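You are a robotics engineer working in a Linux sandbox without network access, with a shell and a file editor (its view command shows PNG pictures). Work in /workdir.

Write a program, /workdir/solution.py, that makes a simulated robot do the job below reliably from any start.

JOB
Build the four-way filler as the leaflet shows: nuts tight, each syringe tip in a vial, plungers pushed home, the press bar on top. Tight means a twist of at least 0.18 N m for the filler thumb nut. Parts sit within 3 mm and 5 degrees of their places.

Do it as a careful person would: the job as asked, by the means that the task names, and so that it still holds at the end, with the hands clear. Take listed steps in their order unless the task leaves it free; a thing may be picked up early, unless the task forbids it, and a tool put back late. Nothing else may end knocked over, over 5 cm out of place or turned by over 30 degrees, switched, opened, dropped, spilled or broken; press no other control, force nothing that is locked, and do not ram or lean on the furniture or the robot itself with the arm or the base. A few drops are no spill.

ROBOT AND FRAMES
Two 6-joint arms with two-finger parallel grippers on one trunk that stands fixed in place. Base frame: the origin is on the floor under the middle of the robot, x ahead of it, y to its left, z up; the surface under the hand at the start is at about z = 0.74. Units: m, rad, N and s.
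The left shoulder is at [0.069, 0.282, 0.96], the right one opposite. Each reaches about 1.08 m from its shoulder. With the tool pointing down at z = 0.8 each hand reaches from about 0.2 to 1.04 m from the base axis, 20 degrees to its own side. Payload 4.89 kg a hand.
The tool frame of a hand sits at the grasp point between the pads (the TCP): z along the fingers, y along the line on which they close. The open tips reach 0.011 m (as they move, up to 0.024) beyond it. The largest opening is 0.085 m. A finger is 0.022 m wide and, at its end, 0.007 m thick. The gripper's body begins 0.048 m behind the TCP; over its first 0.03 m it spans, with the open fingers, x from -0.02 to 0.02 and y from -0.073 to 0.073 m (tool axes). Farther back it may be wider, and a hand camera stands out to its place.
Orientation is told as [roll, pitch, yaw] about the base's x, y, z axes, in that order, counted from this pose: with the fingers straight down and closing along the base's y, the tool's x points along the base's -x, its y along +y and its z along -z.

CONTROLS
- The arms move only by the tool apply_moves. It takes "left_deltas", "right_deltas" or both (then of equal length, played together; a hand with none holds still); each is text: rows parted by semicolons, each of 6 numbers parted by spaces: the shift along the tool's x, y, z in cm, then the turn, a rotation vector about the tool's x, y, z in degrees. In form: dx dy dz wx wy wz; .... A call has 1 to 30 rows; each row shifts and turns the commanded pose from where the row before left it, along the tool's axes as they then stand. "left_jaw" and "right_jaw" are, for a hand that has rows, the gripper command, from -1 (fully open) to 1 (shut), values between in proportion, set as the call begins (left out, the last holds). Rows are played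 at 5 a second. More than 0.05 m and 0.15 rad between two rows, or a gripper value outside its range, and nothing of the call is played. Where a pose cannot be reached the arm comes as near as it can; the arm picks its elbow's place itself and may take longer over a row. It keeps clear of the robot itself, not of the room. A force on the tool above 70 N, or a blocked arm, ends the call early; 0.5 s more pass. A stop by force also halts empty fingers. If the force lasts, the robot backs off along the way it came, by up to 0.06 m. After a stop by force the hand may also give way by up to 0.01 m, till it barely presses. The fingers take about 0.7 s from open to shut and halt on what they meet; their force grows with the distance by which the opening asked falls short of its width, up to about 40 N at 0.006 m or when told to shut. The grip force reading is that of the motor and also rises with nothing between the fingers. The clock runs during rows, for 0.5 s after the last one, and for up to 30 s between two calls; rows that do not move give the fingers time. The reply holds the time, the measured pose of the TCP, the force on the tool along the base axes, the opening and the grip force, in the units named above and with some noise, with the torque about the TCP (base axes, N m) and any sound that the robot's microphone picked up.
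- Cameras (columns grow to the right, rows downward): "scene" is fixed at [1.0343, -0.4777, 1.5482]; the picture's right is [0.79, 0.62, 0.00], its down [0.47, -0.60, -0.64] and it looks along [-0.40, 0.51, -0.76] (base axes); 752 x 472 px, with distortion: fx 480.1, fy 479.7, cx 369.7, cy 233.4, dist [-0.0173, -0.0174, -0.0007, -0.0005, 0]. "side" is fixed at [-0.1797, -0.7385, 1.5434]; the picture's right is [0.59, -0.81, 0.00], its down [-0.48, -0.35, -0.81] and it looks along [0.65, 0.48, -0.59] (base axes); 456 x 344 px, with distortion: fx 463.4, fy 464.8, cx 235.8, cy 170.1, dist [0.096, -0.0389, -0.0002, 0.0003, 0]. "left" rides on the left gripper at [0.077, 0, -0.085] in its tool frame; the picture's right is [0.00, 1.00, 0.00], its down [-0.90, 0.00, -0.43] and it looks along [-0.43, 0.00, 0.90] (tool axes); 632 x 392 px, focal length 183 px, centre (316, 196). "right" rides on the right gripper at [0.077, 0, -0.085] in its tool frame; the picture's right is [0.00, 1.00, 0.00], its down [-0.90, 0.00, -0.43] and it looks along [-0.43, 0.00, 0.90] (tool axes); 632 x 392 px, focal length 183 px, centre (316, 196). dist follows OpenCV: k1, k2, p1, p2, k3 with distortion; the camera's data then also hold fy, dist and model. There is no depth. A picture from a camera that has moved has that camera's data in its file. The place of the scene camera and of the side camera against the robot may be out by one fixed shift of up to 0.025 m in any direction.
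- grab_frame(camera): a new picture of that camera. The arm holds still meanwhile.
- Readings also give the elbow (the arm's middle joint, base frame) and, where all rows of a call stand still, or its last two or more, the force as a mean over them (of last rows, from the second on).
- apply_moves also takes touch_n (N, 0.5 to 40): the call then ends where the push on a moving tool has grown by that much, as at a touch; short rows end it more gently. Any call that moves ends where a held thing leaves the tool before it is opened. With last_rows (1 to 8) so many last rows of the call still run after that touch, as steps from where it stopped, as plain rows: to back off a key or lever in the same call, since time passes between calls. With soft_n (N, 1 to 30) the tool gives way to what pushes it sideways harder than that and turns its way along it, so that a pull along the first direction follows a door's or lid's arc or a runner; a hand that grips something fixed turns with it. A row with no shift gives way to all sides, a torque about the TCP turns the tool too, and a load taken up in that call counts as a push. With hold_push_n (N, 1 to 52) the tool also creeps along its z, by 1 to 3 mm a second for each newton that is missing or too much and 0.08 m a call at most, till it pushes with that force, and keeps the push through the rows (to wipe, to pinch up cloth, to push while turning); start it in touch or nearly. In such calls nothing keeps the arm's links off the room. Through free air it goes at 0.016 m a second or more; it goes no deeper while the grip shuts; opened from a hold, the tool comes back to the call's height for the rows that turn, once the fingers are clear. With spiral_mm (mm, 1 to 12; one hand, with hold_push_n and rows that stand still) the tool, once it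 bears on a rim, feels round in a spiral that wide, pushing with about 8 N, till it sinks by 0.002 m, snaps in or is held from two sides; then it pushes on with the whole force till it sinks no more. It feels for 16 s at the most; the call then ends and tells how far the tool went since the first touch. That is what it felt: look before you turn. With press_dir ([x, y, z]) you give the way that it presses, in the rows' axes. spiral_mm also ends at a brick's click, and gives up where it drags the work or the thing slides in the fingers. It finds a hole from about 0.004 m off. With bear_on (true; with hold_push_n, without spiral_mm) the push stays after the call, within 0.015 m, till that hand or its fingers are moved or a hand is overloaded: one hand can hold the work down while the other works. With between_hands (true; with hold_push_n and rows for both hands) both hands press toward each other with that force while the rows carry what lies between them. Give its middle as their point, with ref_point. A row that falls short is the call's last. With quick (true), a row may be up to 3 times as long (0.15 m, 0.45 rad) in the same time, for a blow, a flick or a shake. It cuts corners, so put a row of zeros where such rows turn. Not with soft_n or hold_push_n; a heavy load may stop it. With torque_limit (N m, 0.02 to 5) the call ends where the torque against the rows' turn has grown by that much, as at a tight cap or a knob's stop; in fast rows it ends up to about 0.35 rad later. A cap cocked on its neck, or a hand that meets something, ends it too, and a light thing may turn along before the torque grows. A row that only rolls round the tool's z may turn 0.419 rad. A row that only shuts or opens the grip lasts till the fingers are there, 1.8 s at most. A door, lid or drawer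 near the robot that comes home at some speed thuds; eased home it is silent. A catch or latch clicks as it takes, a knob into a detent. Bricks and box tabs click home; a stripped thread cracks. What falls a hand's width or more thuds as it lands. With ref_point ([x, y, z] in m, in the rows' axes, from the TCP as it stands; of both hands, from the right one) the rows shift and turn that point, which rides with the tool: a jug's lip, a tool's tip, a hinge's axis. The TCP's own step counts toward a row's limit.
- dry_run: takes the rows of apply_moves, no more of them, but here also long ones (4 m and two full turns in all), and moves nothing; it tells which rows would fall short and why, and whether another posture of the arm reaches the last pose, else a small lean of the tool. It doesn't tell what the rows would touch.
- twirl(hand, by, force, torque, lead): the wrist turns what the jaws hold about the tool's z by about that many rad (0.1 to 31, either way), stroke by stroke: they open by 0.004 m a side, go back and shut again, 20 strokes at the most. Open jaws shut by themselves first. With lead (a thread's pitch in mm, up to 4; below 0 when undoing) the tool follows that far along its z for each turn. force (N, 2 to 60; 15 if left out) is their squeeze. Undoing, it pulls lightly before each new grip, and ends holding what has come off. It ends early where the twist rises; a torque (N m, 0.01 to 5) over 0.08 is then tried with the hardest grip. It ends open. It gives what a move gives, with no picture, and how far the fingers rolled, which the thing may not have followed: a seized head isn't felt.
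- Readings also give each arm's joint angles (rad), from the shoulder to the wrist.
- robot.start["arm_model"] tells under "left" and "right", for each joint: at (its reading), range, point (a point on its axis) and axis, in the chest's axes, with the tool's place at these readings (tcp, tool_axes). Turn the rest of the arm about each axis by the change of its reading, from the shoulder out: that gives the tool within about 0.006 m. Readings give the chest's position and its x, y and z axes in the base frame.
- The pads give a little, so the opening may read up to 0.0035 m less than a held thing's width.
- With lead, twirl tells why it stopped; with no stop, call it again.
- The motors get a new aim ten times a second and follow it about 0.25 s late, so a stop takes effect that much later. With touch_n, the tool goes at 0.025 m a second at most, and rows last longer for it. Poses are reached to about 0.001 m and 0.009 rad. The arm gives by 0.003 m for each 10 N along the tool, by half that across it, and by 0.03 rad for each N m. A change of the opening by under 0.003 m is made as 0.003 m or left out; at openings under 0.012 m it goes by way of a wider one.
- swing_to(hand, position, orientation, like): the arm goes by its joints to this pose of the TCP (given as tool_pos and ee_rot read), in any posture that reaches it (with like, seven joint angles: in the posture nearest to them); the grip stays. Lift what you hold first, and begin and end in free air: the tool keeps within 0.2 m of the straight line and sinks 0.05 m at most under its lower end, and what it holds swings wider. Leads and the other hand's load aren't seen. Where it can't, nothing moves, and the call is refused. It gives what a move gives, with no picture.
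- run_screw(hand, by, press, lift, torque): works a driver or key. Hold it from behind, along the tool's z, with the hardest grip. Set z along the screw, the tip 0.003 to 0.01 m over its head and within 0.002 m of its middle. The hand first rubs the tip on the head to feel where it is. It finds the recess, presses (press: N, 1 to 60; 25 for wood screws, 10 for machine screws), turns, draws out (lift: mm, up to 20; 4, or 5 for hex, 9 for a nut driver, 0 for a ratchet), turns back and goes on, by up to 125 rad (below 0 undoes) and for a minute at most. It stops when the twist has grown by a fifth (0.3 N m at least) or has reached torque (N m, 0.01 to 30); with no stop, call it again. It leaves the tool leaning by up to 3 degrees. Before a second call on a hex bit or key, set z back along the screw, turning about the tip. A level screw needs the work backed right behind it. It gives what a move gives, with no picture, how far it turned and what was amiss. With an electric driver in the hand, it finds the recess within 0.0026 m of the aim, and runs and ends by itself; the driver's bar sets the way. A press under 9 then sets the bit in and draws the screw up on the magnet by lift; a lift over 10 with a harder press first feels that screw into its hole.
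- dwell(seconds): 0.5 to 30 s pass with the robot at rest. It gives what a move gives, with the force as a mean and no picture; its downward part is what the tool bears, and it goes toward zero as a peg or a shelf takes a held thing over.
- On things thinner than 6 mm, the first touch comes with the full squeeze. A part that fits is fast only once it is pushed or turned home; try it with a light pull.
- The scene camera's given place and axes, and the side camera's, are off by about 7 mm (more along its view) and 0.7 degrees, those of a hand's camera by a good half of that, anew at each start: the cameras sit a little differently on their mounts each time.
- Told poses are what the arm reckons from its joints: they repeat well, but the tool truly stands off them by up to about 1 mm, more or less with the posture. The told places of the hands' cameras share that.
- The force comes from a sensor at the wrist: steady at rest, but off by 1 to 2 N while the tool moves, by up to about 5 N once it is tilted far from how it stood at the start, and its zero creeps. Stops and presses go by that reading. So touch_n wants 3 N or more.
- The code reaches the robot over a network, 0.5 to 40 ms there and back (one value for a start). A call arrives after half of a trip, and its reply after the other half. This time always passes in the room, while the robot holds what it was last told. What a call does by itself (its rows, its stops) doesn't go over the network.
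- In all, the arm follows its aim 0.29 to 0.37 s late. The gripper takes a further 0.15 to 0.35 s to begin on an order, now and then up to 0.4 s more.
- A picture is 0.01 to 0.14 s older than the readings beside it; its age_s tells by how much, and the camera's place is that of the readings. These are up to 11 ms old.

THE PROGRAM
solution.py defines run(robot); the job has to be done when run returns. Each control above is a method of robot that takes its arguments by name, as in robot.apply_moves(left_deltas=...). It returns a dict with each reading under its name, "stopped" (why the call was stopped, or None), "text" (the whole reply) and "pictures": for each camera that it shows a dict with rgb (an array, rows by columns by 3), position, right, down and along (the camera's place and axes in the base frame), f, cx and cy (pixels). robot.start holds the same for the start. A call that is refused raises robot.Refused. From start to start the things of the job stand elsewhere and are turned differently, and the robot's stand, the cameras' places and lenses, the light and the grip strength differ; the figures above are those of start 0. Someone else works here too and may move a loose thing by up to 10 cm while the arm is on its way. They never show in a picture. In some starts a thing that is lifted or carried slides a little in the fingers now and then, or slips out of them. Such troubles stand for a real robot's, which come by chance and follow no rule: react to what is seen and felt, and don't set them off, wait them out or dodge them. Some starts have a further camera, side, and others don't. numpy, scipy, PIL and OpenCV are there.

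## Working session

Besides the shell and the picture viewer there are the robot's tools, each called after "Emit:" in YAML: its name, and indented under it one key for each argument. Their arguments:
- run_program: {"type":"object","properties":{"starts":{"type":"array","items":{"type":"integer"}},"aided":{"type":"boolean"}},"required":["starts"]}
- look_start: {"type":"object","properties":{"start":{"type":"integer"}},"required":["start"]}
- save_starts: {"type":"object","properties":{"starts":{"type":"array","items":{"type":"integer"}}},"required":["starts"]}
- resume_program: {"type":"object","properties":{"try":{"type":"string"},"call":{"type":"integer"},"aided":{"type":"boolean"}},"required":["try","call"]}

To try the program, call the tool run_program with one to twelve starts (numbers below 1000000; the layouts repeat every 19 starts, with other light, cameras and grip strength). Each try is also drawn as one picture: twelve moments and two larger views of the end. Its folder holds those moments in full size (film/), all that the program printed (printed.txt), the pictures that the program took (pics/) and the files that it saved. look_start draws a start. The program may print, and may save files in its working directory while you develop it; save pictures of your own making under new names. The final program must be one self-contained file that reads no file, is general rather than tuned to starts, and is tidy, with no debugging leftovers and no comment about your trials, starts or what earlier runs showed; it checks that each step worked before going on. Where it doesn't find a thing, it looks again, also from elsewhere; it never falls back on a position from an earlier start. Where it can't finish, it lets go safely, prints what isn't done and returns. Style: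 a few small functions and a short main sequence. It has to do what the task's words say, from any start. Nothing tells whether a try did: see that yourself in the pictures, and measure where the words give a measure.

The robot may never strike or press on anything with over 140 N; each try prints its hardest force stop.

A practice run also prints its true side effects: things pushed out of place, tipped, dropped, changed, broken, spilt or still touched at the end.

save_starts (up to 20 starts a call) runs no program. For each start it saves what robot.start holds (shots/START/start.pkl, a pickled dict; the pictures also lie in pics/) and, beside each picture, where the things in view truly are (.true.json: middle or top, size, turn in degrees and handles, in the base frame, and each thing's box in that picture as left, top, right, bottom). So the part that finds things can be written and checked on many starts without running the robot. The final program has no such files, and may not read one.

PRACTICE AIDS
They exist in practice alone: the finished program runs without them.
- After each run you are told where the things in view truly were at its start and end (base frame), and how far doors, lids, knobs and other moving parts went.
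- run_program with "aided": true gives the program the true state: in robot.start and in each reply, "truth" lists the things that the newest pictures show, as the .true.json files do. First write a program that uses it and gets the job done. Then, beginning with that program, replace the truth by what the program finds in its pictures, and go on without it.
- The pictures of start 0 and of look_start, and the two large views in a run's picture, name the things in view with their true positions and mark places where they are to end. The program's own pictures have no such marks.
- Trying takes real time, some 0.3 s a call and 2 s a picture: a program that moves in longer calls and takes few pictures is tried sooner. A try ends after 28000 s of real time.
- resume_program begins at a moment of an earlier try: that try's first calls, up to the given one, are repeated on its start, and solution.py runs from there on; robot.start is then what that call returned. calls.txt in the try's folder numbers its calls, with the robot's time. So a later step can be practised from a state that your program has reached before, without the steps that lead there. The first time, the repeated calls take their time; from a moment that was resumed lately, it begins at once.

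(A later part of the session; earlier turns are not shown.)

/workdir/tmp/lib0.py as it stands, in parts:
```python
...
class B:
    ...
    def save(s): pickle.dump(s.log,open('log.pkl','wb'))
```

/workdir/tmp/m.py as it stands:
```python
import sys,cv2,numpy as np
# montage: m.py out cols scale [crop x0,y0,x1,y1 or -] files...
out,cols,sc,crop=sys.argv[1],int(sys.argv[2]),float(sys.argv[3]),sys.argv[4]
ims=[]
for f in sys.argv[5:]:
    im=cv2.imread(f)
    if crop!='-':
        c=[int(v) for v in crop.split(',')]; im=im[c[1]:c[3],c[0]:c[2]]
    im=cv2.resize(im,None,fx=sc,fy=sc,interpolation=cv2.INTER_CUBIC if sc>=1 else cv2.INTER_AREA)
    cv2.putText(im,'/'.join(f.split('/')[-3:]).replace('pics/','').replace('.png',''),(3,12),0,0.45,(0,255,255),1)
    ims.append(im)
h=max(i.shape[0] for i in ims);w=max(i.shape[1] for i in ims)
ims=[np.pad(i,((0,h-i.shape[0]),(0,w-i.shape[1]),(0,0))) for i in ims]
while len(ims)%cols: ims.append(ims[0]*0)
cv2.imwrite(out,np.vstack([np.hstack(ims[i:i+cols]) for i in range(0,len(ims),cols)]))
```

Emit:
run_program:
  starts: [0]
  aided: true

```text
start 0: the program ran to its end; ended at 152 s after 129 calls; force stops 0; side effects: none; picture: runs/003_start0/film.png
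truly, at the start (base frame, m): filler base middle [0.732, -0.034, 0.751], turned -92.0 degrees; filler upright middle [0.821, -0.266, 0.824], turned -102.0 degrees; filler upright middle [0.808, -0.328, 0.824], turned -102.0 degrees; syringe plate middle [0.603, -0.317, 0.76], turned -117.0 degrees; glass vial middle [0.65, 0.05, 0.773], turned 19.0 degrees; syringe barrel middle [0.764, 0.396, 0.789], turned -93.0 degrees; glass vial middle [0.58, 0.094, 0.773], turned -97.0 degrees; syringe barrel middle [0.762, 0.348, 0.789], turned -93.0 degrees; glass vial middle [0.912, 0.291, 0.773], turned -24.0 degrees; syringe barrel middle [0.759, 0.3, 0.789], turned -93.0 degrees; glass vial middle [0.954, 0.222, 0.773], turned 180.0 degrees; syringe barrel middle [0.756, 0.252, 0.789], turned -93.0 degrees; press bar middle [0.502, -0.324, 0.764], turned 42.0 degrees; filler thumb nut middle [0.503, 0.037, 0.748], turned 176.0 degrees; filler thumb nut middle [0.609, -0.016, 0.748], turned 121.0 degrees; filler plunger middle [0.661, 0.317, 0.791], turned -95.0 degrees
truly, at the end (base frame, m): filler base middle [0.732, -0.034, 0.751], turned -92.0 degrees; filler upright middle [0.821, -0.266, 0.824], turned -102.0 degrees; filler upright middle [0.808, -0.328, 0.824], turned -102.0 degrees; syringe plate middle [0.603, -0.317, 0.76], turned -117.0 degrees; glass vial middle [0.65, 0.05, 0.773], turned 19.0 degrees; syringe barrel middle [0.764, 0.396, 0.789], turned -93.0 degrees; glass vial middle [0.58, 0.094, 0.773], turned -97.0 degrees; syringe barrel middle [0.762, 0.348, 0.789], turned -93.0 degrees; glass vial middle [0.912, 0.291, 0.773], turned -24.0 degrees; syringe barrel middle [0.759, 0.3, 0.789], turned -93.0 degrees; glass vial middle [0.954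, 0.222, 0.773], turned 180.0 degrees; syringe barrel middle [0.756, 0.252, 0.789], turned -93.0 degrees; press bar middle [0.502, -0.324, 0.764], turned 42.0 degrees; filler thumb nut middle [0.503, 0.037, 0.748], turned 176.0 degrees; filler thumb nut middle [0.609, -0.016, 0.748], turned 121.0 degrees; filler plunger middle [0.661, 0.317, 0.791], turned -95.0 degrees
 err mm [-0.5 -0.4 -0.2] deg [-0.23  0.23  0.12] F [-0.4, -0.1, -0.6] M [0.01, -0.03, 0.01] gap 0.0852 0.1 t 125.8 None
go left [ 0.732 -0.034  0.83 ] err mm [ 0.4 -0.4 -0.3] deg [ 0.11 -0.11  0.11] F [-0.5, 0.6, -0.3] M [-0.09, -0.05, 0.02] gap 0.0852 0.0 t 127.1 None
go left [ 0.732 -0.034  0.88 ] err mm [-0.5  0.4  0.7] deg [ 0.11 -0.23  0.11] F [-1.1, 0.6, -0.3] M [-0.08, -0.12, 0.01] gap 0.0852 0.1 t 128.2 None
go left [ 0.732 -0.034  0.88 ] err mm [ 1.1  0.1 -0.4] deg [ 0.04  0.16 -0.28] F [-0.4, -0.1, -0.6] M [0.02, -0.05, 0.01] gap 0.0852 0.0 t 130.4 None
go left [ 0.732 -0.034  0.83 ] err mm [-1.1 -0.6  0.1] deg [ 0.04  0.16 -0.22] F [-0.4, -0.1, 0.3] M [0.01, -0.03, 0.01] gap 0.0852 0.0 t 131.7 None
go left [ 0.732 -0.034  0.88 ] err mm [0.7 0.8 0.1] deg [-0.05 -0.03  0.18] F [-0.4, 0.2, -0.2] M [-0.02, -0.05, -0.01] gap 0.0852 0.1 t 132.8 None
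go left [ 0.732 -0.034  0.88 ] err mm [-0.2 -0.3  0.6] deg [-0.1   0.06  0.19] F [-0.1, 0.1, -0.7] M [-0.03, 0.01, 0.01] gap 0.0852 0.0 t 135.0 None
go left [ 0.732 -0.034  0.88 ] err mm [-0.3 -0.3 -0.5] deg [-0.1   0.06 -0.21] F [-0.6, 0.1, 0.0] M [0.0, -0.07, 0.0] gap 0.0852 0.0 t 136.1 None
go left [ 0.732 -0.034  0.88 ] err mm [0.4 0.1 0.4] deg [ 0.19 -0.24  0.19] F [-0.7, -0.4, -0.3] M [0.06, -0.09, 0.01] gap 0.0852 0.0 t 137.0 None
go left [ 0.732 -0.034  0.88 ] err mm [-0.2 -0.1 -0.5] deg [-0.27  0.19  0.  ] F [-1.1, 0.1, -0.2] M [-0.01, -0.13, 0.0] gap 0.0852 0.1 t 139.0 None
go left [ 0.732 -0.034  0.88 ] err mm [ 0.   0.  -0.2] deg [ 0.53 -0.02  0.  ] F [-0.9, 0.0, 0.2] M [-0.01, -0.11, 0.0] gap 0.0852 0.0 t 140.1 None
go left [ 0.732 -0.034  0.88 ] err mm [ 0.   0.1 -0.1] deg [-0.25  0.07  0.  ] F [-0.8, 0.3, -0.3] M [-0.04, -0.08, 0.01] gap 0.0852 0.1 t 141.0 None
go left [ 0.7   -0.034  0.95 ] err mm [-0.1  0.2  0.1] deg [-0.11 -0.01 -0.08] F [-0.7, 0.2, -0.9] M [-0.04, -0.1, -0.01] gap 0.0852 0.0 t 143.8 None
go left [ 0.7   -0.034  0.95 ] err mm [-0.1 -0.3  0.8] deg [ 0.11 -0.17  0.  ] F [-1.1, -0.7, -0.4] M [0.11, -0.14, 0.0] gap 0.0852 0.0 t 146.9 None
go left [ 0.7   -0.034  0.88 ] err mm [ 0.   0.4 -0.5] deg [ 0.    0.08 -0.11] F [0.3, -0.7, 1.0] M [0.1, 0.11, 0.06] gap 0.0852 0.1 t 148.6 None
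go left [ 0.72  -0.034  0.85 ] err mm [ 0.2 -0.2  0.5] deg [-0.05 -0.    0.02] F [-0.8, 0.0, -1.2] M [-0.01, -0.03, 0.03] gap 0.0852 0.0 t 150.7 None
go left [ 0.7   -0.034  1.   ] err mm [-0.6 -0.1 -0.9] deg [-0.06 -0.    0.11] F [-0.3, -0.4, -0.2] M [0.07, -0.03, 0.0] gap 0.0852 0.1 t 152.2 None
```

```bash
cd /workdir; ls runs; head -52 runs/003_start0/printed.txt | cut -c1-400; ls runs/003_start0/pics | grep png | tr '\n' ' '
```

```text
002_start0
003_start0
go left [0.45 0.45 1.05] err mm [-0.6 -0.5  0.2] deg [-0.23 -0.11 -0.  ] F [-0.1, -0.6, -0.5] M [0.09, -0.01, 0.0] gap 0.0852 0.1 t 1.7 None
go right [ 0.7  -0.05  0.95] err mm [ 0.3 -0.5  0.1] deg [0.   0.11 0.  ] F [0.3, 0.3, 0.3] M [-0.03, 0.03, 0.0] gap 0.0852 0.1 t 4.5 None
dwell [0.7003, -0.0505, 0.9501] [0.0, 0.002, 0.0] [0.3, 0.2, 0.1] 5.5
dwell [0.7003, -0.0505, 0.9501] [0.0, 0.002, 0.0] [0.5, 0.3, 0.1] 6.5
dwell [0.7003, -0.0505, 0.9501] [0.0, 0.002, 0.0] [0.3, 0.4, 0.1] 7.5
zero [0.6996, -0.0497, 0.9501] [0.0, 0.002, 0.0] [0.3, 0.2, 0.3] 9.3
zero [0.6996, -0.0497, 0.9501] [0.0, 0.002, 0.0] [0.3, 0.2, 0.4] 10.1
zero [0.6996, -0.0497, 0.9501] [0.0, 0.002, 0.0] [0.3, 0.4, 0.5] 11.0
zero [0.6996, -0.0497, 0.9501] [0.0, 0.002, 0.0] [0.3, 0.2, 0.5] 11.8
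y+0.2mm [0.6996, -0.0497, 0.9501] [0.0, 0.002, 0.0] [0.5, 0.1, 0.5] 12.7
y+0.2mm [0.6996, -0.0497, 0.9501] [0.0, 0.002, 0.0] [0.2, 0.3, 0.2] 13.6
y+0.2mm [0.6996, -0.0497, 0.9501] [0.0, 0.002, 0.0] [0.3, 0.4, 0.5] 14.4
y+0.2mm [0.7002, -0.0491, 0.9504] [0.0, 0.002, 0.0] [0.0, 0.5, 0.2] 15.3
y+0.2mm [0.6998, -0.0484, 0.9502] [0.0, 0.002, 0.0] [0.9, 0.5, 0.4] 16.3
y+0.2mm [0.6999, -0.0485, 0.9502] [0.0, 0.002, 0.0] [1.1, 0.2, 0.3] 17.2
y+1mm [0.6994, -0.0476, 0.95] [0.0, 0.002, 0.0] [0.5, 0.5, 0.7] 18.1
y+1mm [0.6999, -0.047, 0.9501] [0.0, 0.002, 0.0] [0.5, -0.5, 1.0] 18.9
y+1mm [0.7002, -0.0455, 0.9503] [0.0, 0.002, 0.0] [0.2, -0.4, 0.7] 19.8
y+1mm [0.6994, -0.0447, 0.9501] [0.0, 0.002, 0.0] [0.4, -0.4, -0.4] 20.6
y+1mm [0.6995, -0.0434, 0.9499] [0.0, 0.002, 0.0] [0.4, -0.1, 0.4] 21.5
y+1mm [0.6998, -0.0422, 0.9501] [0.0, 0.002, 0.0] [0.7, -0.1, 0.2] 22.4
y+-10mm [0.6996, -0.0331, 0.95] [-0.002, 0.002, 0.0] [0.6, -0.1, 0.3] 23.2
y+-10mm [0.6997, -0.0425, 0.9502] [0.0, 0.002, 0.0] [0.9, 0.3, 0.0] 24.1
y+-10mm [0.6998, -0.0322, 0.9502] [-0.002, 0.002, 0.0] [0.2, 0.2, 0.2] 25.0
y+-10mm [0.6999, -0.0426, 0.9501] [0.0, 0.002, 0.0] [0.9, 1.2, 0.0] 25.8
y+-10mm [0.7003, -0.0326, 0.9501] [-0.002, 0.002, 0.0] [-0.2, -0.2, 0.2] 26.7
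y+-10mm [0.6995, -0.0428, 0.95] [0.0, 0.002, 0.0] [1.3, -0.1, 0.2] 27.6
y+-10mm pad [0.6996, -0.0324, 0.9502] [0.0, 0.002, 0.0] [0.4, 0.7, 0.8] 29.0
y+-10mm pad [0.6994, -0.0425, 0.9501] [0.0, 0.002, 0.0] [0.2, 0.9, -0.1] 30.5
y+-10mm pad [0.6996, -0.0325, 0.9503] [0.0, 0.002, 0.0] [0.8, 0.0, 0.0] 31.9
y+-10mm pad [0.6995, -0.0425, 0.9501] [0.0, 0.002, 0.0] [0.2, 0.5, 0.1] 33.4
y+-10mm pad [0.6997, -0.0324, 0.9499] [0.0, 0.002, 0.0] [-0.3, 0.2, 0.4] 34.9
y+-10mm pad [0.6996, -0.0426, 0.9499] [0.0, 0.002, 0.0] [0.1, 0.0, 0.2] 36.3
z+-30mm [0.6996, -0.0424, 0.92] [0.0, 0.002, 0.0] [-0.1, 0.4, 0.7] 37.6
z+-30mm [0.6997, -0.0426, 0.9499] [0.0, 0.002, 0.0] [1.3, -0.4, 0.1] 38.9
z+-30mm [0.6998, -0.0424, 0.9199] [0.0, 0.002, 0.0] [1.2, 0.5, 0.3] 40.1
z+-30mm [0.6999, -0.0424, 0.9498] [0.0, 0.002, 0.0] [0.6, 0.3, 0.0] 41.4
dwell [0.7, -0.0424, 0.9496] [0.0, 0.002, 0.0] [0.7, 0.2, 0.0] 42.4
dwell [0.7, -0.0424, 0.9496] [0.0, 0.002, 0.0] [0.7, 0.2, 0.0] 43.4
right hand would fall short: row 1 (row 1: joint 3 at its end (1 is at the shoulder); short by 0.229 m and 0.0 rad; no clear posture reaches the last pose from here) dict_keys(['stopped', 'text', 'right hand would fall short', 'truth', 'pictures'])
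every row is in reach {'stopped': None, 'text': 'every row is in reach', 'every row is in reach': '', 'truth': [{'name': 'filler base', 'centre': [0.732, -0.034, 0.751], 'size': [0.26, 0.096, 0.022], 'yaw': -92.0, 'tilt': 0, 'foot_top_z': [0.74, 0.762]}, {'name': 'filler upright', 'centre': [0.821, -0.266, 0.824], 'size': [0.012, 0.05, 0.157], 'yaw': -102.0, 'tilt': 0, 'foot_top_z': [0.746, 0.903]
go right [ 0.7  -0.03  0.95] err mm [-0.3 -0.3  0.6] deg [-0.11  0.11  0.  ] F [0.9, 0.2, -0.2] M [-0.01, 0.11, 0.0] gap 0.0852 0.0 t 44.3 None
go right [ 0.732 -0.034  0.88 ] err mm [0.2 0.7 0.3] deg [ 0.17 -0.23  0.06] F [0.1, 0.3, 0.1] M [-0.06, 0.02, 0.02] gap 0.0852 0.0 t 45.3 None
go right [ 0.732 -0.034  0.83 ] err mm [ 0.3 -0.6 -0.1] deg [-0.11  0.11  0.11] F [0.2, 0.1, 0.0] M [0.0, 0.03, 0.01] gap 0.0852 0.0 t 46.6 None
go right [ 0.732 -0.034  0.88 ] err mm [-0.3  0.  -0.6] deg [0.   0.   0.11] F [0.5, 0.0, -0.2] M [0.01, 0.07, -0.01] gap 0.0852 0.0 t 47.7 None
go right [ 0.732 -0.034  0.88 ] err mm [-0.2  0.4  0.6] deg [ 0.06  0.1  -0.18] F [0.9, 0.6, 0.0] M [-0.08, 0.13, -0.02] gap 0.0852 0.1 t 50.0 None
go right [ 0.732 -0.034  0.83 ] err mm [ 0.2 -0.6 -0.2] deg [-0.1  -0.4   0.22] F [1.2, -0.1, 0.7] M [0.02, 0.16, 0.02] gap 0.0852 0.1 t 51.2 None
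go right [ 0.732 -0.034  0.88 ] err mm [ 0.5  0.  -0.1] deg [-0.02  0.08 -0.3 ] F [0.7, -0.3, -0.1] M [0.04, 0.08, -0.01] gap 0.0852 0.0 t 52.3 None
go right [ 0.732 -0.034  0.88 ] err mm [-0.5  0.9 -0.1] deg [-0.09  0.15 -0.02] F [0.0, -0.1, -0.1] M [0.02, 0.0, 0.01] gap 0.0852 0.1 t 54.6 None
go right [ 0.732 -0.034  0.88 ] err mm [-0.9 -0.5  0.1] deg [ 0.24 -0.19 -0.08] F [1.2, 0.0, 0.4] M [0.01, 0.17, 0.0] gap 0.0852 0.1 t 55.6 None
go right [ 0.732 -0.034  0.88 ] err mm [ 0.1  0.1 -0.2] deg [-0.09  0.15 -0.08] F [0.3, 0.1, 0.2] M [-0.01, 0.03, 0.01] gap 0.0852 0.1 t 56.5 None
go right [ 0.732 -0.034  0.88 ] err mm [ 0.4 -0.4 -0.2] deg [ 0.08 -0.19  0.28] F [0.3, 0.5, -0.1] M [-0.07, 0.03, 0.0] gap 0.0852 0.1 t 58.6 None
000_left.png 000_right.png 000_scene.png 000_side.png 053_right.png 058_right.png 063_right.png 067_right.png 072_right.png 077_right.png 082_right.png 087_right.png 089_right.png 091_right.png 096_right.png 100_right.png 104_right.png 107_right.png 115_left.png 120_left.png 124_left.png 129_left.png 133_left.png 138_left.png 143_left.png 147_left.png 150_left.png 152_left.png 
```

```bash
cd /workdir; cat > tmp/vis0.py <<'E'
import numpy as np, cv2, json, glob
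from scipy.spatial.transform import Rotation as Rot
from scipy.optimize import least_squares
def load(f):
    d=json.load(open(f.replace('.png','.json'))); d['rgb']=cv2.imread(f)[:,:,::-1].copy(); d['file']=f; return d
def campose(d,eye):
    R=np.array([d['right'],d['down'],d['along']]).T
    return np.array(d['position'])+R@eye[:3], R@Rot.from_rotvec(eye[3:6]).as_matrix()
def proj(d,eye,P):
    p,R=campose(d,eye); q=(P-p)@R
    return q[:,:2]/q[:,2:]*d['f']*(1+(eye[6] if len(eye)>6 else 0))+[d['cx'],d['cy']]
def back(d,eye,uv,z):
    p,R=campose(d,eye); uv=np.atleast_2d(uv).astype(float)
    r=np.c_[(uv-[d['cx'],d['cy']])/d['f'],np.ones(len(uv))]@R.T
    return p+r*((z-p[2])/r[:,2])[:,None]
def circle(c,r,n=24):
    a=np.arange(n)*2*np.pi/n
    u=np.c_[np.cos(a),np.sin(a),0*a]
    return np.array(c)+r*u,u
def rect(c,a,b,na,nb):
    P=[];N=[]
    for s in (1,-1):
        t=np.linspace(-.85,.85,na); P.append(np.c_[t*a/2,s*b/2+0*t,0*t]);N.append(np.tile([0,s,0],(na,1)))
        t=np.linspace(-.8,.8,nb); P.append(np.c_[s*a/2+0*t,t*b/2,0*t]);N.append(np.tile([s,0,0],(nb,1)))
    return np.vstack(P)+c,np.vstack(N).astype(float)
def cat(L): return np.vstack([l[0] for l in L]),np.vstack([l[1] for l in L])
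def Rz(a): return Rot.from_rotvec([0,0,a]).as_matrix()
def edges(d,eye,P,N,reach,chan,sign):
    uv=proj(d,eye,P); T=np.cross(N,[0,0,1.]); t=proj(d,eye,P+T*1e-4)-uv
    n=np.c_[t[:,1],-t[:,0]]; n/=np.linalg.norm(n,axis=1)[:,None]
    n*=np.sign(((proj(d,eye,P+N*1e-4)-uv)*n).sum(1))[:,None]
    s=np.arange(-reach-1,reach+1.01,0.5)
    xy=(uv[:,None]+n[:,None]*s[None,:,None]).astype(np.float32)
    pr=cv2.remap(chan,xy[...,0],xy[...,1],cv2.INTER_CUBIC,borderMode=cv2.BORDER_REPLICATE)
    g=(pr[:,2:]-pr[:,:-2])*sign; s=s[1:-1]
    k=np.argmax(g[:,1:-1],1)+1; i=np.arange(len(k))
    a,b,c=g[i,k-1],g[i,k],g[i,k+1]
    off=s[k]+0.5*np.clip(0.5*(a-c)/np.minimum(a-2*b+c,-1e-6),-1,1)
    ok=(uv[:,0]>3)&(uv[:,0]<628)&(uv[:,1]>3)&(uv[:,1]<388)
    return uv+n*off[:,None],n,b*ok
def ortho(d,eye,c,z,size=0.1,res=0.0002):
    g=np.arange(-size/2,size/2,res); X,Y=np.meshgrid(-g,-g,indexing='ij')
    P=np.c_[X.ravel()+c[0],Y.ravel()+c[1],np.full(X.size,z)]
    uv=proj(d,eye,P).reshape(*X.shape,2).astype(np.float32)
    return cv2.remap(d['rgb'],uv[...,0],uv[...,1],cv2.INTER_CUBIC)
E
cat > tmp/cal0.py <<'E'
import sys; sys.path.insert(0,'/workdir/tmp')
from vis0 import *
np.set_printoptions(precision=3,suppress=True,linewidth=150)
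P0='/workdir/runs/003_start0/pics/'
def model(x):
    bx,by,yaw,pitch,r,sx,sw,sl,z=x
    L=[circle([k*pitch,0,0],r) for k in (-1.5,-.5,.5,1.5)]+[rect([s*sx,0,0],sw,sl,3,12) for s in (1,-1)]
    P,N=cat(L); R=Rz(yaw)
    return P@R.T+[bx,by,z],N@R.T
for h,ns in (('right',(53,58,63,67,72,77,82,87,89,91)),('left',(115,120,124,129,133,138,143,147,150,152))):
    V=[load(P0+f'{n:03d}_{h}.png') for n in ns]
    for d in V: d['c']=cv2.GaussianBlur(d['rgb'][...,0].astype(np.float32),(0,0),0.5)
    x=np.r_[0.732,-0.034,np.radians(-92),0.036,0.0095,0.104,0.013,0.051,0.762,np.zeros(7)]
    for it,reach in enumerate((8,6,4,3,2,2,2)):
        P,N=model(x[:9]); M=[edges(d,x[9:],P,N,reach,d['c'],1) for d in V]
        def res(x):
            P,N=model(x[:9])
            return np.concatenate([((proj(d,x[9:],P)-m[0])*m[1]).sum(1)*(m[2]>12) for d,m in zip(V,M)]+[[x[15]*1e4]])
        s=least_squares(res,x,loss='cauchy',f_scale=0.4 if it>2 else 1.5,x_scale=1e-3); x=s.x
    print(h,'base',x[:2]*1000,np.degrees(x[2]),'geom',x[3:9]*1000,'eye',x[9:12]*1000,np.degrees(x[12:15]),x[15],'med',np.median(np.abs(s.fun)))
    np.save(f'/workdir/tmp/eye0_{h}.npy',x[9:15])
    for d,m in zip(V,M):
        def r1(y):
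            P,N=model(np.r_[y,x[3:9]]); return ((proj(d,x[9:],P)-m[0])*m[1]).sum(1)*(m[2]>12)
        s=least_squares(r1,x[:3],loss='cauchy',f_scale=0.4,x_scale=1e-3); print('  ',d['file'][-13:],(s.x-x[:3])*[1000,1000,57.3],np.median(np.abs(s.fun)).round(3))
E
python3 tmp/cal0.py; P=runs/003_start0/pics; python3 tmp/m.py tmp/b.png 2 1.3 - $P/096_right.png $P/100_right.png $P/104_right.png $P/107_right.png
```

```text
right base [731.017 -33.86 ] -92.49836447416064 geom [ 39.823   9.055 104.558  11.76   49.642 761.725] eye [ 2.899  2.215 -4.762] [-0.488 -0.286  0.463] 2.0782351831129172e-06 med 0.152049380227746
   053_right.png [-0.234 -0.072 -0.016] 0.132
   058_right.png [0.081 0.225 0.036] 0.192
   063_right.png [-0.07   0.017  0.011] 0.121
   067_right.png [0.238 0.087 0.054] 0.107
   072_right.png [-0.036  0.002 -0.013] 0.137
   077_right.png [0.091 0.035 0.014] 0.165
   082_right.png [ 0.1   -0.224  0.02 ] 0.186
   087_right.png [-0.128 -0.007  0.052] 0.2
   089_right.png [-0.053 -0.072 -0.007] 0.15
   091_right.png [-0.029 -0.028 -0.007] 0.116
left base [731.608 -33.846] -92.47977047939449 geom [ 39.838   9.56  104.561  12.558  50.352 761.94 ] eye [-0.767  0.224  0.575] [-0.426 -0.28   0.183] 7.851651936030122e-08 med 0.10725168827577378
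   /115_left.png [ 0.062  0.13  -0.034] 0.101
   /120_left.png [-0.084  0.018  0.032] 0.089
   /124_left.png [ 0.122 -0.08   0.033] 0.063
   /129_left.png [-0.045 -0.015 -0.031] 0.11
   /133_left.png [0.037 0.054 0.012] 0.097
   /138_left.png [0.027 0.008 0.044] 0.098
   /143_left.png [-0.26   0.046  0.042] 0.095
   /147_left.png [ 0.033 -0.201 -0.007] 0.088
   /150_left.png [ 0.089 -0.157 -0.111] 0.083
   /152_left.png [ 0.042 -0.009 -0.004] 0.095
```

View /workdir/tmp/b.png

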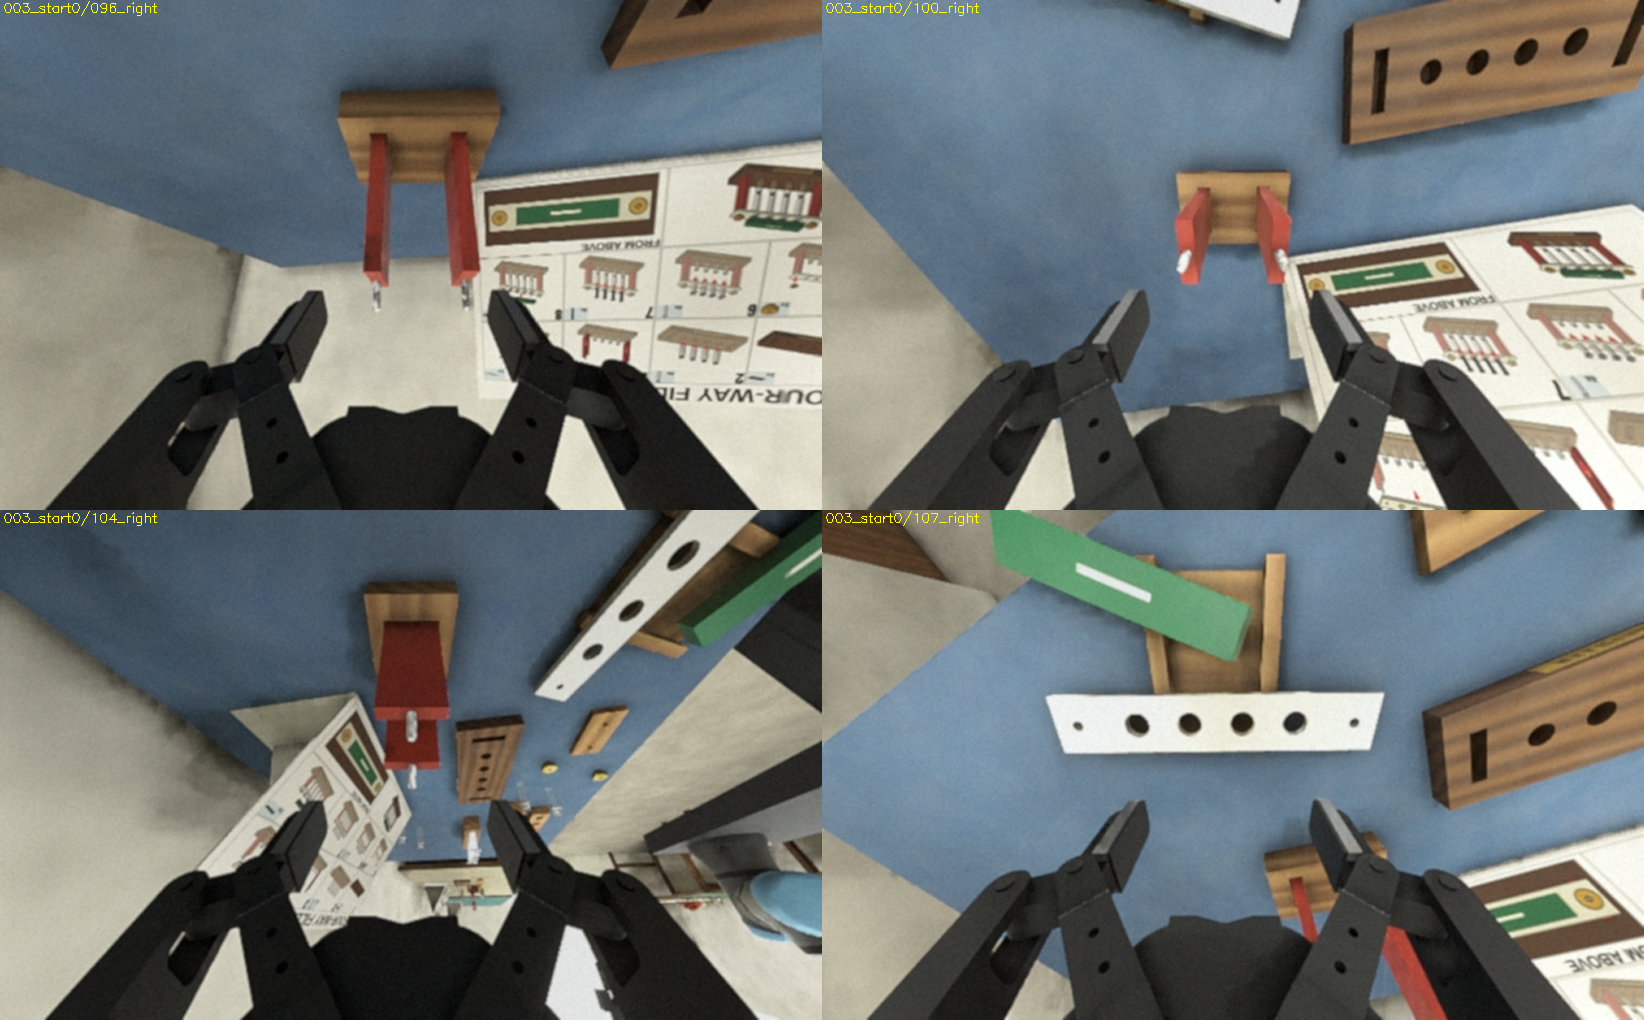

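```bash
cd /workdir; cat > tmp/lib1.py <<'E'
import numpy as np, cv2, pickle
from scipy.spatial.transform import Rotation as Rot
np.set_printoptions(suppress=True,linewidth=200)
R0=np.diag([-1.,1,-1])
def rpy(r,p,y): return Rot.from_euler('xyz',[r,p,y],degrees=True).as_matrix()@R0
class A:
    def __init__(s,robot,h): s.r=robot; s.h=h; s.o=robot.start; s.p,s.R=s.pose()
    def pose(s): return np.array(s.o[s.h+'_tool_pos']), Rot.from_euler('xyz',s.o[s.h+'_ee_rot']).as_matrix()@R0
    def sync(s): s.p,s.R=s.pose()
    def show(s,tag):
        o=s.o;h=s.h
        print(tag,h[0],np.round(np.array(o[h+'_tool_pos'])*1000,1),np.round(np.degrees(o[h+'_ee_rot']),1),'F',o[h+'_ft_force'],'M',o[h+'_moment'],'gap',o[h+'_finger_gap'],o[h+'_grasp_force'],'t',o['t'],o['stopped'] or '',[l for l in o['text'].split('\n') if not l.startswith(('left_','right_','t:','chest','left joints','right joints'))] or '')
    def play(s,rows,gap=None,**k):
        for i in range(0,len(rows),30):
            a={s.h+'_deltas':';'.join(' '.join('%.4f'%v for v in r) for r in rows[i:i+30])}
            if gap is not None: a[s.h+'_jaw']=float(np.clip(1-gap/0.0425,-1,1))
            s.o=s.r.apply_moves(**a,**k)
            if s.o['stopped']: break
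    def go(s,p,R=None,gap=None,step=0.04,pad=0,tag=None,**k):
        p=np.array(p,float); R=s.R if R is None else R
        w=Rot.from_matrix(s.R.T@R).as_rotvec()
        n=int(max(1,np.ceil(np.linalg.norm(p-s.p)/step),np.ceil(np.linalg.norm(w)/0.14)))
        rows=[];Q=s.R
        for i in range(n):
            rows.append(np.r_[Q.T@(p-s.p)/n*100,np.degrees(w/n)]); Q=Q@Rot.from_rotvec(w/n).as_matrix()
        s.play(rows+[np.zeros(6)]*pad,gap,**k)
        q,Rq=s.pose()
        if s.o['stopped'] or np.linalg.norm(q-p)>0.004 or 'hold_push_n' in k or 'soft_n' in k: s.sync(); tag=tag or 'SHORT'
        else: s.p=p+0.3*(q-p); s.R=R@Rot.from_rotvec(0.3*Rot.from_matrix(R.T@Rq).as_rotvec()).as_matrix()
        if tag: s.show(tag)
    def z(s,z,**k): s.go([s.p[0],s.p[1],z],**k)
    def jaw(s,gap,n=2,tag='jaw'):
        s.play([np.zeros(6)]*n,gap)
        if tag: s.show(tag)
    def pic(s,c=None):
        o=s.r.grab_frame(camera=c or s.h); s.truth=o.get('truth'); return o
    def tell(s,*names):
        s.pic()
        for t in s.truth or []:
            if any(n in t['name'] for n in names): print('   ',t['name'],t['centre'],t['yaw'],t['tilt'],t['foot_top_z'])
E
cat tmp/lib1.py > solution.py; cat >> solution.py <<'E'
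BX,BY,BA=0.7313,-0.03385,np.radians(-92.5)
def at(s,z): return np.array([BX+s*np.cos(BA),BY+s*np.sin(BA),z])
def run(robot):
    L=A(robot,'left'); R=A(robot,'right')
    R.go([0.5,-0.45,1.05],rpy(0,0,0))
    for (x,y),s,pitch,off in (((0.650,0.050),0.06,0,0),((0.580,0.094),0.02,0,0.001),((0.912,0.291),-0.02,-20,0),((0.954,0.222),-0.06,-30,0.002)):
        L.go([x-0.05*(pitch<0),y,0.95],rpy(0,pitch,0),gap=0.05)
        L.go([x,y,0.86]); L.pic()
        L.go([x,y,0.80],tag='down',touch_n=5); L.pic()
        L.jaw(0.016); L.z(0.86,tag='up'); L.pic()
        L.z(0.95); L.go(at(s,0.95)); L.go(at(s,0.835)+[off,0,0],tag='over'); L.pic()
        L.z(0.795,touch_n=4,step=0.003,tag='insert')
        if L.p[2]>0.815: L.go(L.p,hold_push_n=6,spiral_mm=4,press_dir=list(L.R.T@[0,0,-1]),pad=3,tag='spiral')
        L.jaw(0.03); L.z(0.88); L.tell('vial','base'); L.z(0.95)
    L.go([0.5,0.4,1.05],rpy(0,0,0))
    for (x,y),s in (((0.821,-0.266),0.105),((0.808,-0.328),-0.105)):
        R.go([x,y,1.0],rpy(0,0,-12),gap=0.035); R.z(0.93); R.pic()
        R.z(0.885,touch_n=5,tag='down'); R.jaw(0); R.pic()
        R.z(0.95,step=0.02,tag='up'); R.pic()
        R.z(1.0); R.go(at(s,1.0),rpy(0,0,-2.5)); R.z(0.912,tag='over'); R.pic()
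        R.z(0.87,touch_n=5,step=0.003,tag='insert')
        R.go(R.p,hold_push_n=15,spiral_mm=3,pad=3,tag='spiral')
        R.jaw(0.035); R.z(0.96); R.tell('upright','base'); R.z(1.0)
E
```

```text
(no output)
```

Emit:
run_program:
  starts: [0]
  aided: true

```text
start 0: the program ran to its end; ended at 183 s after 110 calls; force stops 0; side effects: none; picture: runs/004_start0/film.png
truly, at the start (base frame, m): filler base middle [0.732, -0.034, 0.751], turned -92.0 degrees; filler upright middle [0.821, -0.266, 0.824], turned -102.0 degrees; filler upright middle [0.808, -0.328, 0.824], turned -102.0 degrees; syringe plate middle [0.603, -0.317, 0.76], turned -117.0 degrees; glass vial middle [0.65, 0.05, 0.773], turned 19.0 degrees; syringe barrel middle [0.764, 0.396, 0.789], turned -93.0 degrees; glass vial middle [0.58, 0.094, 0.773], turned -97.0 degrees; syringe barrel middle [0.762, 0.348, 0.789], turned -93.0 degrees; glass vial middle [0.912, 0.291, 0.773], turned -24.0 degrees; syringe barrel middle [0.759, 0.3, 0.789], turned -93.0 degrees; glass vial middle [0.954, 0.222, 0.773], turned 180.0 degrees; syringe barrel middle [0.756, 0.252, 0.789], turned -93.0 degrees; press bar middle [0.502, -0.324, 0.764], turned 42.0 degrees; filler thumb nut middle [0.503, 0.037, 0.748], turned 176.0 degrees; filler thumb nut middle [0.609, -0.016, 0.748], turned 121.0 degrees; filler plunger middle [0.661, 0.317, 0.791], turned -95.0 degrees
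truly, at the end (base frame, m): filler base middle [0.732, -0.034, 0.751], turned -92.0 degrees; filler upright middle [0.821, -0.267, 0.824], turned -102.0 degrees; filler upright middle [0.736, 0.071, 0.824], turned -92.0 degrees; syringe plate middle [0.603, -0.317, 0.76], turned -117.0 degrees; glass vial middle [0.729, -0.095, 0.779], turned 22.0 degrees; syringe barrel middle [0.764, 0.396, 0.789], turned -93.0 degrees; glass vial middle [0.731, -0.055, 0.779], turned -104.0 degrees; syringe barrel middle [0.762, 0.348, 0.789], turned -93.0 degrees; glass vial middle [0.732, -0.014, 0.779], turned -24.0 degrees; syringe barrel middle [0.759, 0.3, 0.789], turned -93.0 degrees; glass vial middle [0.734, 0.026, 0.779], turned -180.0 degrees; syringe barrel middle [0.756, 0.252, 0.789], turned -93.0 degrees; press bar middle [0.502, -0.324, 0.764], turned 42.0 degrees; filler thumb nut middle [0.503, 0.037, 0.748], turned 176.0 degrees; filler thumb nut middle [0.609, -0.016, 0.748], turned 121.0 degrees; filler plunger middle [0.661, 0.317, 0.791], turned -95.0 degrees
 0.7] M [-0.04, 0.04, 0.01] gap 0.012 39.8 t 119.6  
up r [ 820.9 -265.9  950. ] [  0.1  -0.1 -11.7] F [0.5, 0.5, -0.2] M [-0.07, 0.07, -0.02] gap 0.0 30.2 t 121.0 stopped in row 4 (right hand): the held thing left the tool; the commanded pose is now the measured one ['stopped in row 4 (right hand): the held thing left the tool; the commanded pose is now the measured one']
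over r [ 726.6 -138.1  911.2] [-0.1 -0.1 -2.6] F [0.4, 0.7, 0.6] M [-0.09, 0.04, 0.0] gap 0.0 30.4 t 124.8  
insert r [ 727.1 -138.4  870. ] [-0.1 -0.2 -2.6] F [0.8, -0.2, 0.1] M [0.03, 0.11, 0.01] gap 0.0 30.2 t 128.3  
spiral r [ 726.8 -138.4  789.9] [-0.1 -0.2 -2.6] F [0.2, 0.9, 0.5] M [-0.11, 0.02, -0.01] gap 0.0 30.7 t 140.9  
jaw r [ 727.  -139.1  791.1] [ 0.2 -0.2 -2.6] F [1.2, -1.7, 2.9] M [0.13, 0.14, -0.01] gap 0.0348 0.2 t 142.6  
    filler base [0.732, -0.034, 0.751] -92.0 0 [0.74, 0.762]
    filler upright [0.821, -0.266, 0.824] -101.0 0 [0.746, 0.903]
    filler upright [0.808, -0.328, 0.824] -102.0 0 [0.746, 0.903]
down r [ 808.8 -328.1  885.1] [  0.2   0.4 -12. ] F [1.4, -0.1, 0.0] M [0.02, 0.19, 0.0] gap 0.0348 0.1 t 150.6  
jaw r [ 808.8 -328.1  885.1] [  0.2   0.4 -12. ] F [1.3, -0.2, -0.1] M [0.02, 0.16, 0.0] gap 0.012 40.0 t 152.2  
up r [ 808.3 -328.5  949.8] [  0.2   0.5 -12. ] F [0.3, 0.3, -1.4] M [-0.04, 0.05, -0.04] gap 0.012 39.5 t 153.7  
over r [735.1  70.9 911.2] [ 0.  -0.1 -2.5] F [0.6, 0.6, -0.1] M [-0.08, 0.07, 0.0] gap 0.012 40.5 t 158.9  
insert r [735.3  70.8 890.2] [ 0.   0.  -2.5] F [0.4, 0.5, 0.9] M [-0.05, 0.07, 0.0] gap 0.012 39.3 t 161.4 stopped in row 10 (right hand): the force on the tool changed by as much as was asked; the commanded pose now lies on the row's line, as far along as the tool got ["stopped in row 10 (right hand): the force on the tool changed by as much as was asked; the commanded pose now lies on the row's line, as far along as the tool got"]
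spiral r [734.   70.1 889.8] [-0.1 -0.7 -1.3] F [4.8, -0.4, 8.6] M [0.0, -0.01, -0.23] gap 0.012 39.1 t 178.7  ['the right tool went since the first touch: [-0.001, -0.0006, -0.0002]']
jaw r [733.9  70.1 889.8] [-0.1 -0.7 -1.3] F [1.5, -0.3, -0.3] M [0.06, 0.2, -0.01] gap 0.0348 0.1 t 180.6  
SHORT r [732.8  70.5 955.3] [ 0.  -0.1 -1.8] F [0.8, 0.9, 0.2] M [-0.13, 0.1, -0.02] gap 0.0348 0.0 t 181.6  
    filler base [0.732, -0.034, 0.751] -92.0 0 [0.74, 0.762]
    filler upright [0.821, -0.267, 0.824] -102.0 0 [0.746, 0.903]
    filler upright [0.736, 0.071, 0.824] -92.0 0 [0.746, 0.903]
```

```bash
cd /workdir; cat runs/004_start0/printed.txt | cut -c1-330; ls runs/004_start0/pics | grep png | tr '\n' ' '; tail -1 runs/004_start0/calls.txt
```

```text
down l [650.2  49.9 800.4] [0. 0. 0.] F [-0.6, -0.1, 0.0] M [0.01, -0.06, 0.01] gap 0.0504 0.0 t 8.7  
jaw l [650.2  50.  800.3] [0. 0. 0.] F [-0.2, -0.1, 0.4] M [0.01, -0.02, 0.01] gap 0.0184 18.6 t 10.2  
up l [650.4  49.7 860.1] [0. 0. 0.] F [-0.7, 0.2, -0.9] M [-0.03, -0.07, 0.0] gap 0.0184 18.8 t 11.3  
over l [729.4 -93.3 834.7] [0. 0. 0.] F [-0.3, -0.1, -0.6] M [0.04, -0.02, 0.02] gap 0.0184 19.2 t 15.5  
insert l [729.2 -93.3 822.3] [0. 0. 0.] F [0.3, -0.4, 0.4] M [0.02, 0.02, 0.01] gap 0.0184 19.1 t 17.4 stopped in row 7 (left hand): the force on the tool changed by as much as was asked; the commanded pose now lies on the row's line, as far along as the tool got ["stopped in row 7 (left hand): the force on the tool changed by a
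spiral l [729.3 -93.9 806.3] [-0.1 -0.2  0. ] F [-0.9, -0.1, 1.3] M [0.06, -0.1, 0.02] gap 0.0184 18.9 t 22.1 stopped in row 4 (left hand): it sank and bears again, or is held from two sides; the commanded pose is now the measured one ['the left tool went since the first touch: [0.0, -0.0007, -0.016]', 'stopped in row 4 (left ha
jaw l [729.3 -93.9 806.3] [-0.1 -0.1  0. ] F [-0.8, -0.4, 0.2] M [0.05, -0.09, 0.03] gap 0.0296 0.0 t 23.8  
    filler base [0.732, -0.034, 0.751] -92.0 0 [0.74, 0.762]
    glass vial [0.729, -0.094, 0.779] 20.0 0 [0.746, 0.812]
    glass vial [0.58, 0.094, 0.773] -97.0 0 [0.74, 0.806]
    glass vial [0.912, 0.291, 0.773] -24.0 0 [0.74, 0.806]
    glass vial [0.954, 0.222, 0.773] 180.0 0 [0.74, 0.806]
down l [579.7  93.6 800.4] [0.1 0.1 0. ] F [-0.2, -0.3, 0.8] M [0.04, -0.01, 0.02] gap 0.0496 0.1 t 32.3  
jaw l [579.7  93.7 800.3] [0.1 0.1 0. ] F [-0.6, -0.1, 0.4] M [0.01, -0.07, 0.02] gap 0.0184 19.1 t 34.2  
up l [580.4  94.2 859.9] [0.1 0.1 0. ] F [-0.6, 0.3, -0.4] M [-0.04, -0.07, 0.0] gap 0.0184 18.8 t 35.3  
over l [731.2 -53.7 835.1] [0.1 0.1 0. ] F [-0.4, 0.3, -0.4] M [-0.04, -0.06, 0.01] gap 0.0184 19.0 t 39.7  
insert l [731.  -53.7 821.9] [0.1 0.  0. ] F [0.2, 0.3, 1.0] M [-0.06, -0.03, 0.01] gap 0.0184 18.7 t 41.6 stopped in row 7 (left hand): the force on the tool changed by as much as was asked; the commanded pose now lies on the row's line, as far along as the tool got ["stopped in row 7 (left hand): the force on the tool changed 
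spiral l [727.1 -53.3 816.2] [-0.3  0.4 -0.1] F [-1.0, 0.3, 1.2] M [-0.04, -0.03, 0.02] gap 0.018 17.9 t 49.4 stopped in row 4 (left hand): it sank and bears again, or is held from two sides; the commanded pose is now the measured one ['the left tool went since the first touch: [-0.0038, 0.0003, -0.0059]', 'stopped in row 4 (lef
jaw l [727.1 -53.3 816.2] [-0.3  0.4  0. ] F [-0.4, 0.5, 0.1] M [-0.06, -0.04, 0.02] gap 0.0304 0.0 t 50.8  
    filler base [0.732, -0.034, 0.751] -92.0 0 [0.74, 0.762]
    glass vial [0.729, -0.094, 0.779] 20.0 0 [0.746, 0.812]
    glass vial [0.731, -0.055, 0.779] -104.0 0 [0.746, 0.812]
    glass vial [0.912, 0.291, 0.773] -24.0 0 [0.74, 0.806]
    glass vial [0.954, 0.222, 0.773] 180.0 0 [0.74, 0.806]
down l [912.3 290.5 799.6] [  0.  -20.1   0. ] F [-0.2, -0.1, 1.4] M [0.02, 0.05, 0.02] gap 0.0504 0.0 t 60.0  
jaw l [912.3 290.5 799.6] [  0.  -20.1   0. ] F [-0.4, -0.2, 1.2] M [0.04, 0.02, 0.02] gap 0.0184 18.6 t 61.9  
up l [912.5 290.8 859.1] [  0.  -20.1   0. ] F [-0.3, -0.1, 0.2] M [0.02, -0.01, 0.02] gap 0.0184 18.9 t 62.9  
over l [732.4 -13.  835.2] [  0.  -20.2   0. ] F [0.0, -0.2, 1.0] M [0.02, 0.08, 0.01] gap 0.0184 19.6 t 68.0  
insert l [732.4 -12.9 821.6] [  0.  -20.1   0. ] F [0.7, -0.1, 2.3] M [0.03, 0.14, 0.04] gap 0.0184 18.9 t 69.9 stopped in row 7 (left hand): the force on the tool changed by as much as was asked; the commanded pose now lies on the row's line, as far along as the tool got ["stopped in row 7 (left hand): the force on the tool cha
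spiral l [732.4 -13.8 805.5] [  0.  -20.    0.1] F [0.0, -0.3, 1.7] M [0.04, 0.02, 0.04] gap 0.0184 19.2 t 75.1 stopped in row 4 (left hand): it sank and bears again, or is held from two sides; the commanded pose is now the measured one ['the left tool went since the first touch: [0.0001, -0.0009, -0.0159]', 'stopped in row 4 (l
jaw l [732.4 -13.8 805.5] [  0.  -20.    0.1] F [-0.6, -0.2, 1.2] M [0.03, 0.0, 0.03] gap 0.0304 0.1 t 76.6  
    filler base [0.732, -0.034, 0.751] -92.0 0 [0.74, 0.762]
    glass vial [0.729, -0.094, 0.779] 20.0 0 [0.746, 0.812]
    glass vial [0.731, -0.055, 0.779] -104.0 0 [0.746, 0.812]
    glass vial [0.732, -0.014, 0.779] -24.0 0 [0.746, 0.812]
    glass vial [0.954, 0.222, 0.773] 180.0 0 [0.74, 0.806]
down l [954.2 221.7 800.5] [ -0.1 -30.2  -0.1] F [0.5, -0.7, 1.3] M [0.07, 0.19, 0.08] gap 0.0504 0.0 t 85.3  
jaw l [954.2 221.7 800.3] [ -0.1 -30.2  -0.1] F [0.3, -0.5, 1.1] M [0.06, 0.15, 0.06] gap 0.0176 19.3 t 87.2  
up l [954.3 221.9 859.4] [ -0.1 -30.1  -0.1] F [0.0, -0.1, 0.9] M [0.01, 0.11, 0.01] gap 0.0176 19.3 t 88.3  
over l [736.1  25.9 835. ] [ -0.1 -30.2  -0.1] F [0.4, -0.6, 1.1] M [0.08, 0.17, 0.06] gap 0.0176 18.9 t 93.1  
insert l [736.1  25.9 822.1] [ -0.1 -30.2  -0.1] F [0.5, 0.0, 1.7] M [-0.01, 0.11, 0.01] gap 0.0176 19.1 t 95.0 stopped in row 7 (left hand): the force on the tool changed by as much as was asked; the commanded pose now lies on the row's line, as far along as the tool got ["stopped in row 7 (left hand): the force on the tool cha
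spiral l [735.  27. 806.] [ -0.5 -28.5   0. ] F [0.2, -0.4, 1.6] M [0.02, 0.02, 0.03] gap 0.0176 18.8 t 105.1 stopped in row 4 (left hand): it sank and bears again, or is held from two sides; the commanded pose is now the measured one ['the left tool went since the first touch: [-0.0012, 0.0011, -0.016]', 'stopped in row 4 (left
jaw l [735.  27. 806.] [ -0.5 -28.5   0. ] F [0.2, -0.2, 0.8] M [0.02, 0.11, 0.04] gap 0.03 0.0 t 106.6  
    filler base [0.732, -0.034, 0.751] -92.0 0 [0.74, 0.762]
    glass vial [0.729, -0.094, 0.779] 20.0 0 [0.746, 0.812]
    glass vial [0.731, -0.055, 0.779] -104.0 0 [0.746, 0.812]
    glass vial [0.732, -0.014, 0.779] -24.0 0 [0.746, 0.812]
    glass vial [0.734, 0.026, 0.779] -180.0 0 [0.746, 0.812]
down r [ 820.7 -265.8  884.5] [  0.1  -0.1 -11.7] F [0.2, 0.1, 0.6] M [-0.01, 0.03, 0.01] gap 0.0352 0.0 t 118.0  
jaw r [ 820.7 -265.8  884.5] [  0.   -0.1 -11.7] F [0.4, 0.2, 0.7] M [-0.04, 0.04, 0.01] gap 0.012 39.8 t 119.6  
up r [ 820.9 -265.9  950. ] [  0.1  -0.1 -11.7] F [0.5, 0.5, -0.2] M [-0.07, 0.07, -0.02] gap 0.0 30.2 t 121.0 stopped in row 4 (right hand): the held thing left the tool; the commanded pose is now the measured one ['stopped in row 4 (right hand): the held thing left the tool; the commanded pose is now the measured one']
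over r [ 726.6 -138.1  911.2] [-0.1 -0.1 -2.6] F [0.4, 0.7, 0.6] M [-0.09, 0.04, 0.0] gap 0.0 30.4 t 124.8  
insert r [ 727.1 -138.4  870. ] [-0.1 -0.2 -2.6] F [0.8, -0.2, 0.1] M [0.03, 0.11, 0.01] gap 0.0 30.2 t 128.3  
spiral r [ 726.8 -138.4  789.9] [-0.1 -0.2 -2.6] F [0.2, 0.9, 0.5] M [-0.11, 0.02, -0.01] gap 0.0 30.7 t 140.9  
jaw r [ 727.  -139.1  791.1] [ 0.2 -0.2 -2.6] F [1.2, -1.7, 2.9] M [0.13, 0.14, -0.01] gap 0.0348 0.2 t 142.6  
    filler base [0.732, -0.034, 0.751] -92.0 0 [0.74, 0.762]
    filler upright [0.821, -0.266, 0.824] -101.0 0 [0.746, 0.903]
    filler upright [0.808, -0.328, 0.824] -102.0 0 [0.746, 0.903]
down r [ 808.8 -328.1  885.1] [  0.2   0.4 -12. ] F [1.4, -0.1, 0.0] M [0.02, 0.19, 0.0] gap 0.0348 0.1 t 150.6  
jaw r [ 808.8 -328.1  885.1] [  0.2   0.4 -12. ] F [1.3, -0.2, -0.1] M [0.02, 0.16, 0.0] gap 0.012 40.0 t 152.2  
up r [ 808.3 -328.5  949.8] [  0.2   0.5 -12. ] F [0.3, 0.3, -1.4] M [-0.04, 0.05, -0.04] gap 0.012 39.5 t 153.7  
over r [735.1  70.9 911.2] [ 0.  -0.1 -2.5] F [0.6, 0.6, -0.1] M [-0.08, 0.07, 0.0] gap 0.012 40.5 t 158.9  
insert r [735.3  70.8 890.2] [ 0.   0.  -2.5] F [0.4, 0.5, 0.9] M [-0.05, 0.07, 0.0] gap 0.012 39.3 t 161.4 stopped in row 10 (right hand): the force on the tool changed by as much as was asked; the commanded pose now lies on the row's line, as far along as the tool got ["stopped in row 10 (right hand): the force on the tool cha
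spiral r [734.   70.1 889.8] [-0.1 -0.7 -1.3] F [4.8, -0.4, 8.6] M [0.0, -0.01, -0.23] gap 0.012 39.1 t 178.7  ['the right tool went since the first touch: [-0.001, -0.0006, -0.0002]']
jaw r [733.9  70.1 889.8] [-0.1 -0.7 -1.3] F [1.5, -0.3, -0.3] M [0.06, 0.2, -0.01] gap 0.0348 0.1 t 180.6  
SHORT r [732.8  70.5 955.3] [ 0.  -0.1 -1.8] F [0.8, 0.9, 0.2] M [-0.13, 0.1, -0.02] gap 0.0348 0.0 t 181.6  
    filler base [0.732, -0.034, 0.751] -92.0 0 [0.74, 0.762]
    filler upright [0.821, -0.267, 0.824] -102.0 0 [0.746, 0.903]
    filler upright [0.736, 0.071, 0.824] -92.0 0 [0.746, 0.903]
000_left.png 000_right.png 000_scene.png 000_side.png 005_left.png 007_left.png 011_left.png 015_left.png 022_left.png 027_left.png 029_left.png 033_left.png 037_left.png 044_left.png 049_left.png 051_left.png 055_left.png 060_left.png 066_left.png 071_left.png 073_left.png 077_left.png 082_left.png 088_left.png 094_right.png 098_right.png 100_right.png 105_right.png 111_right.png 115_right.png 119_right.png 121_right.png 126_right.png 132_right.png 110 182.7 s apply_moves
```

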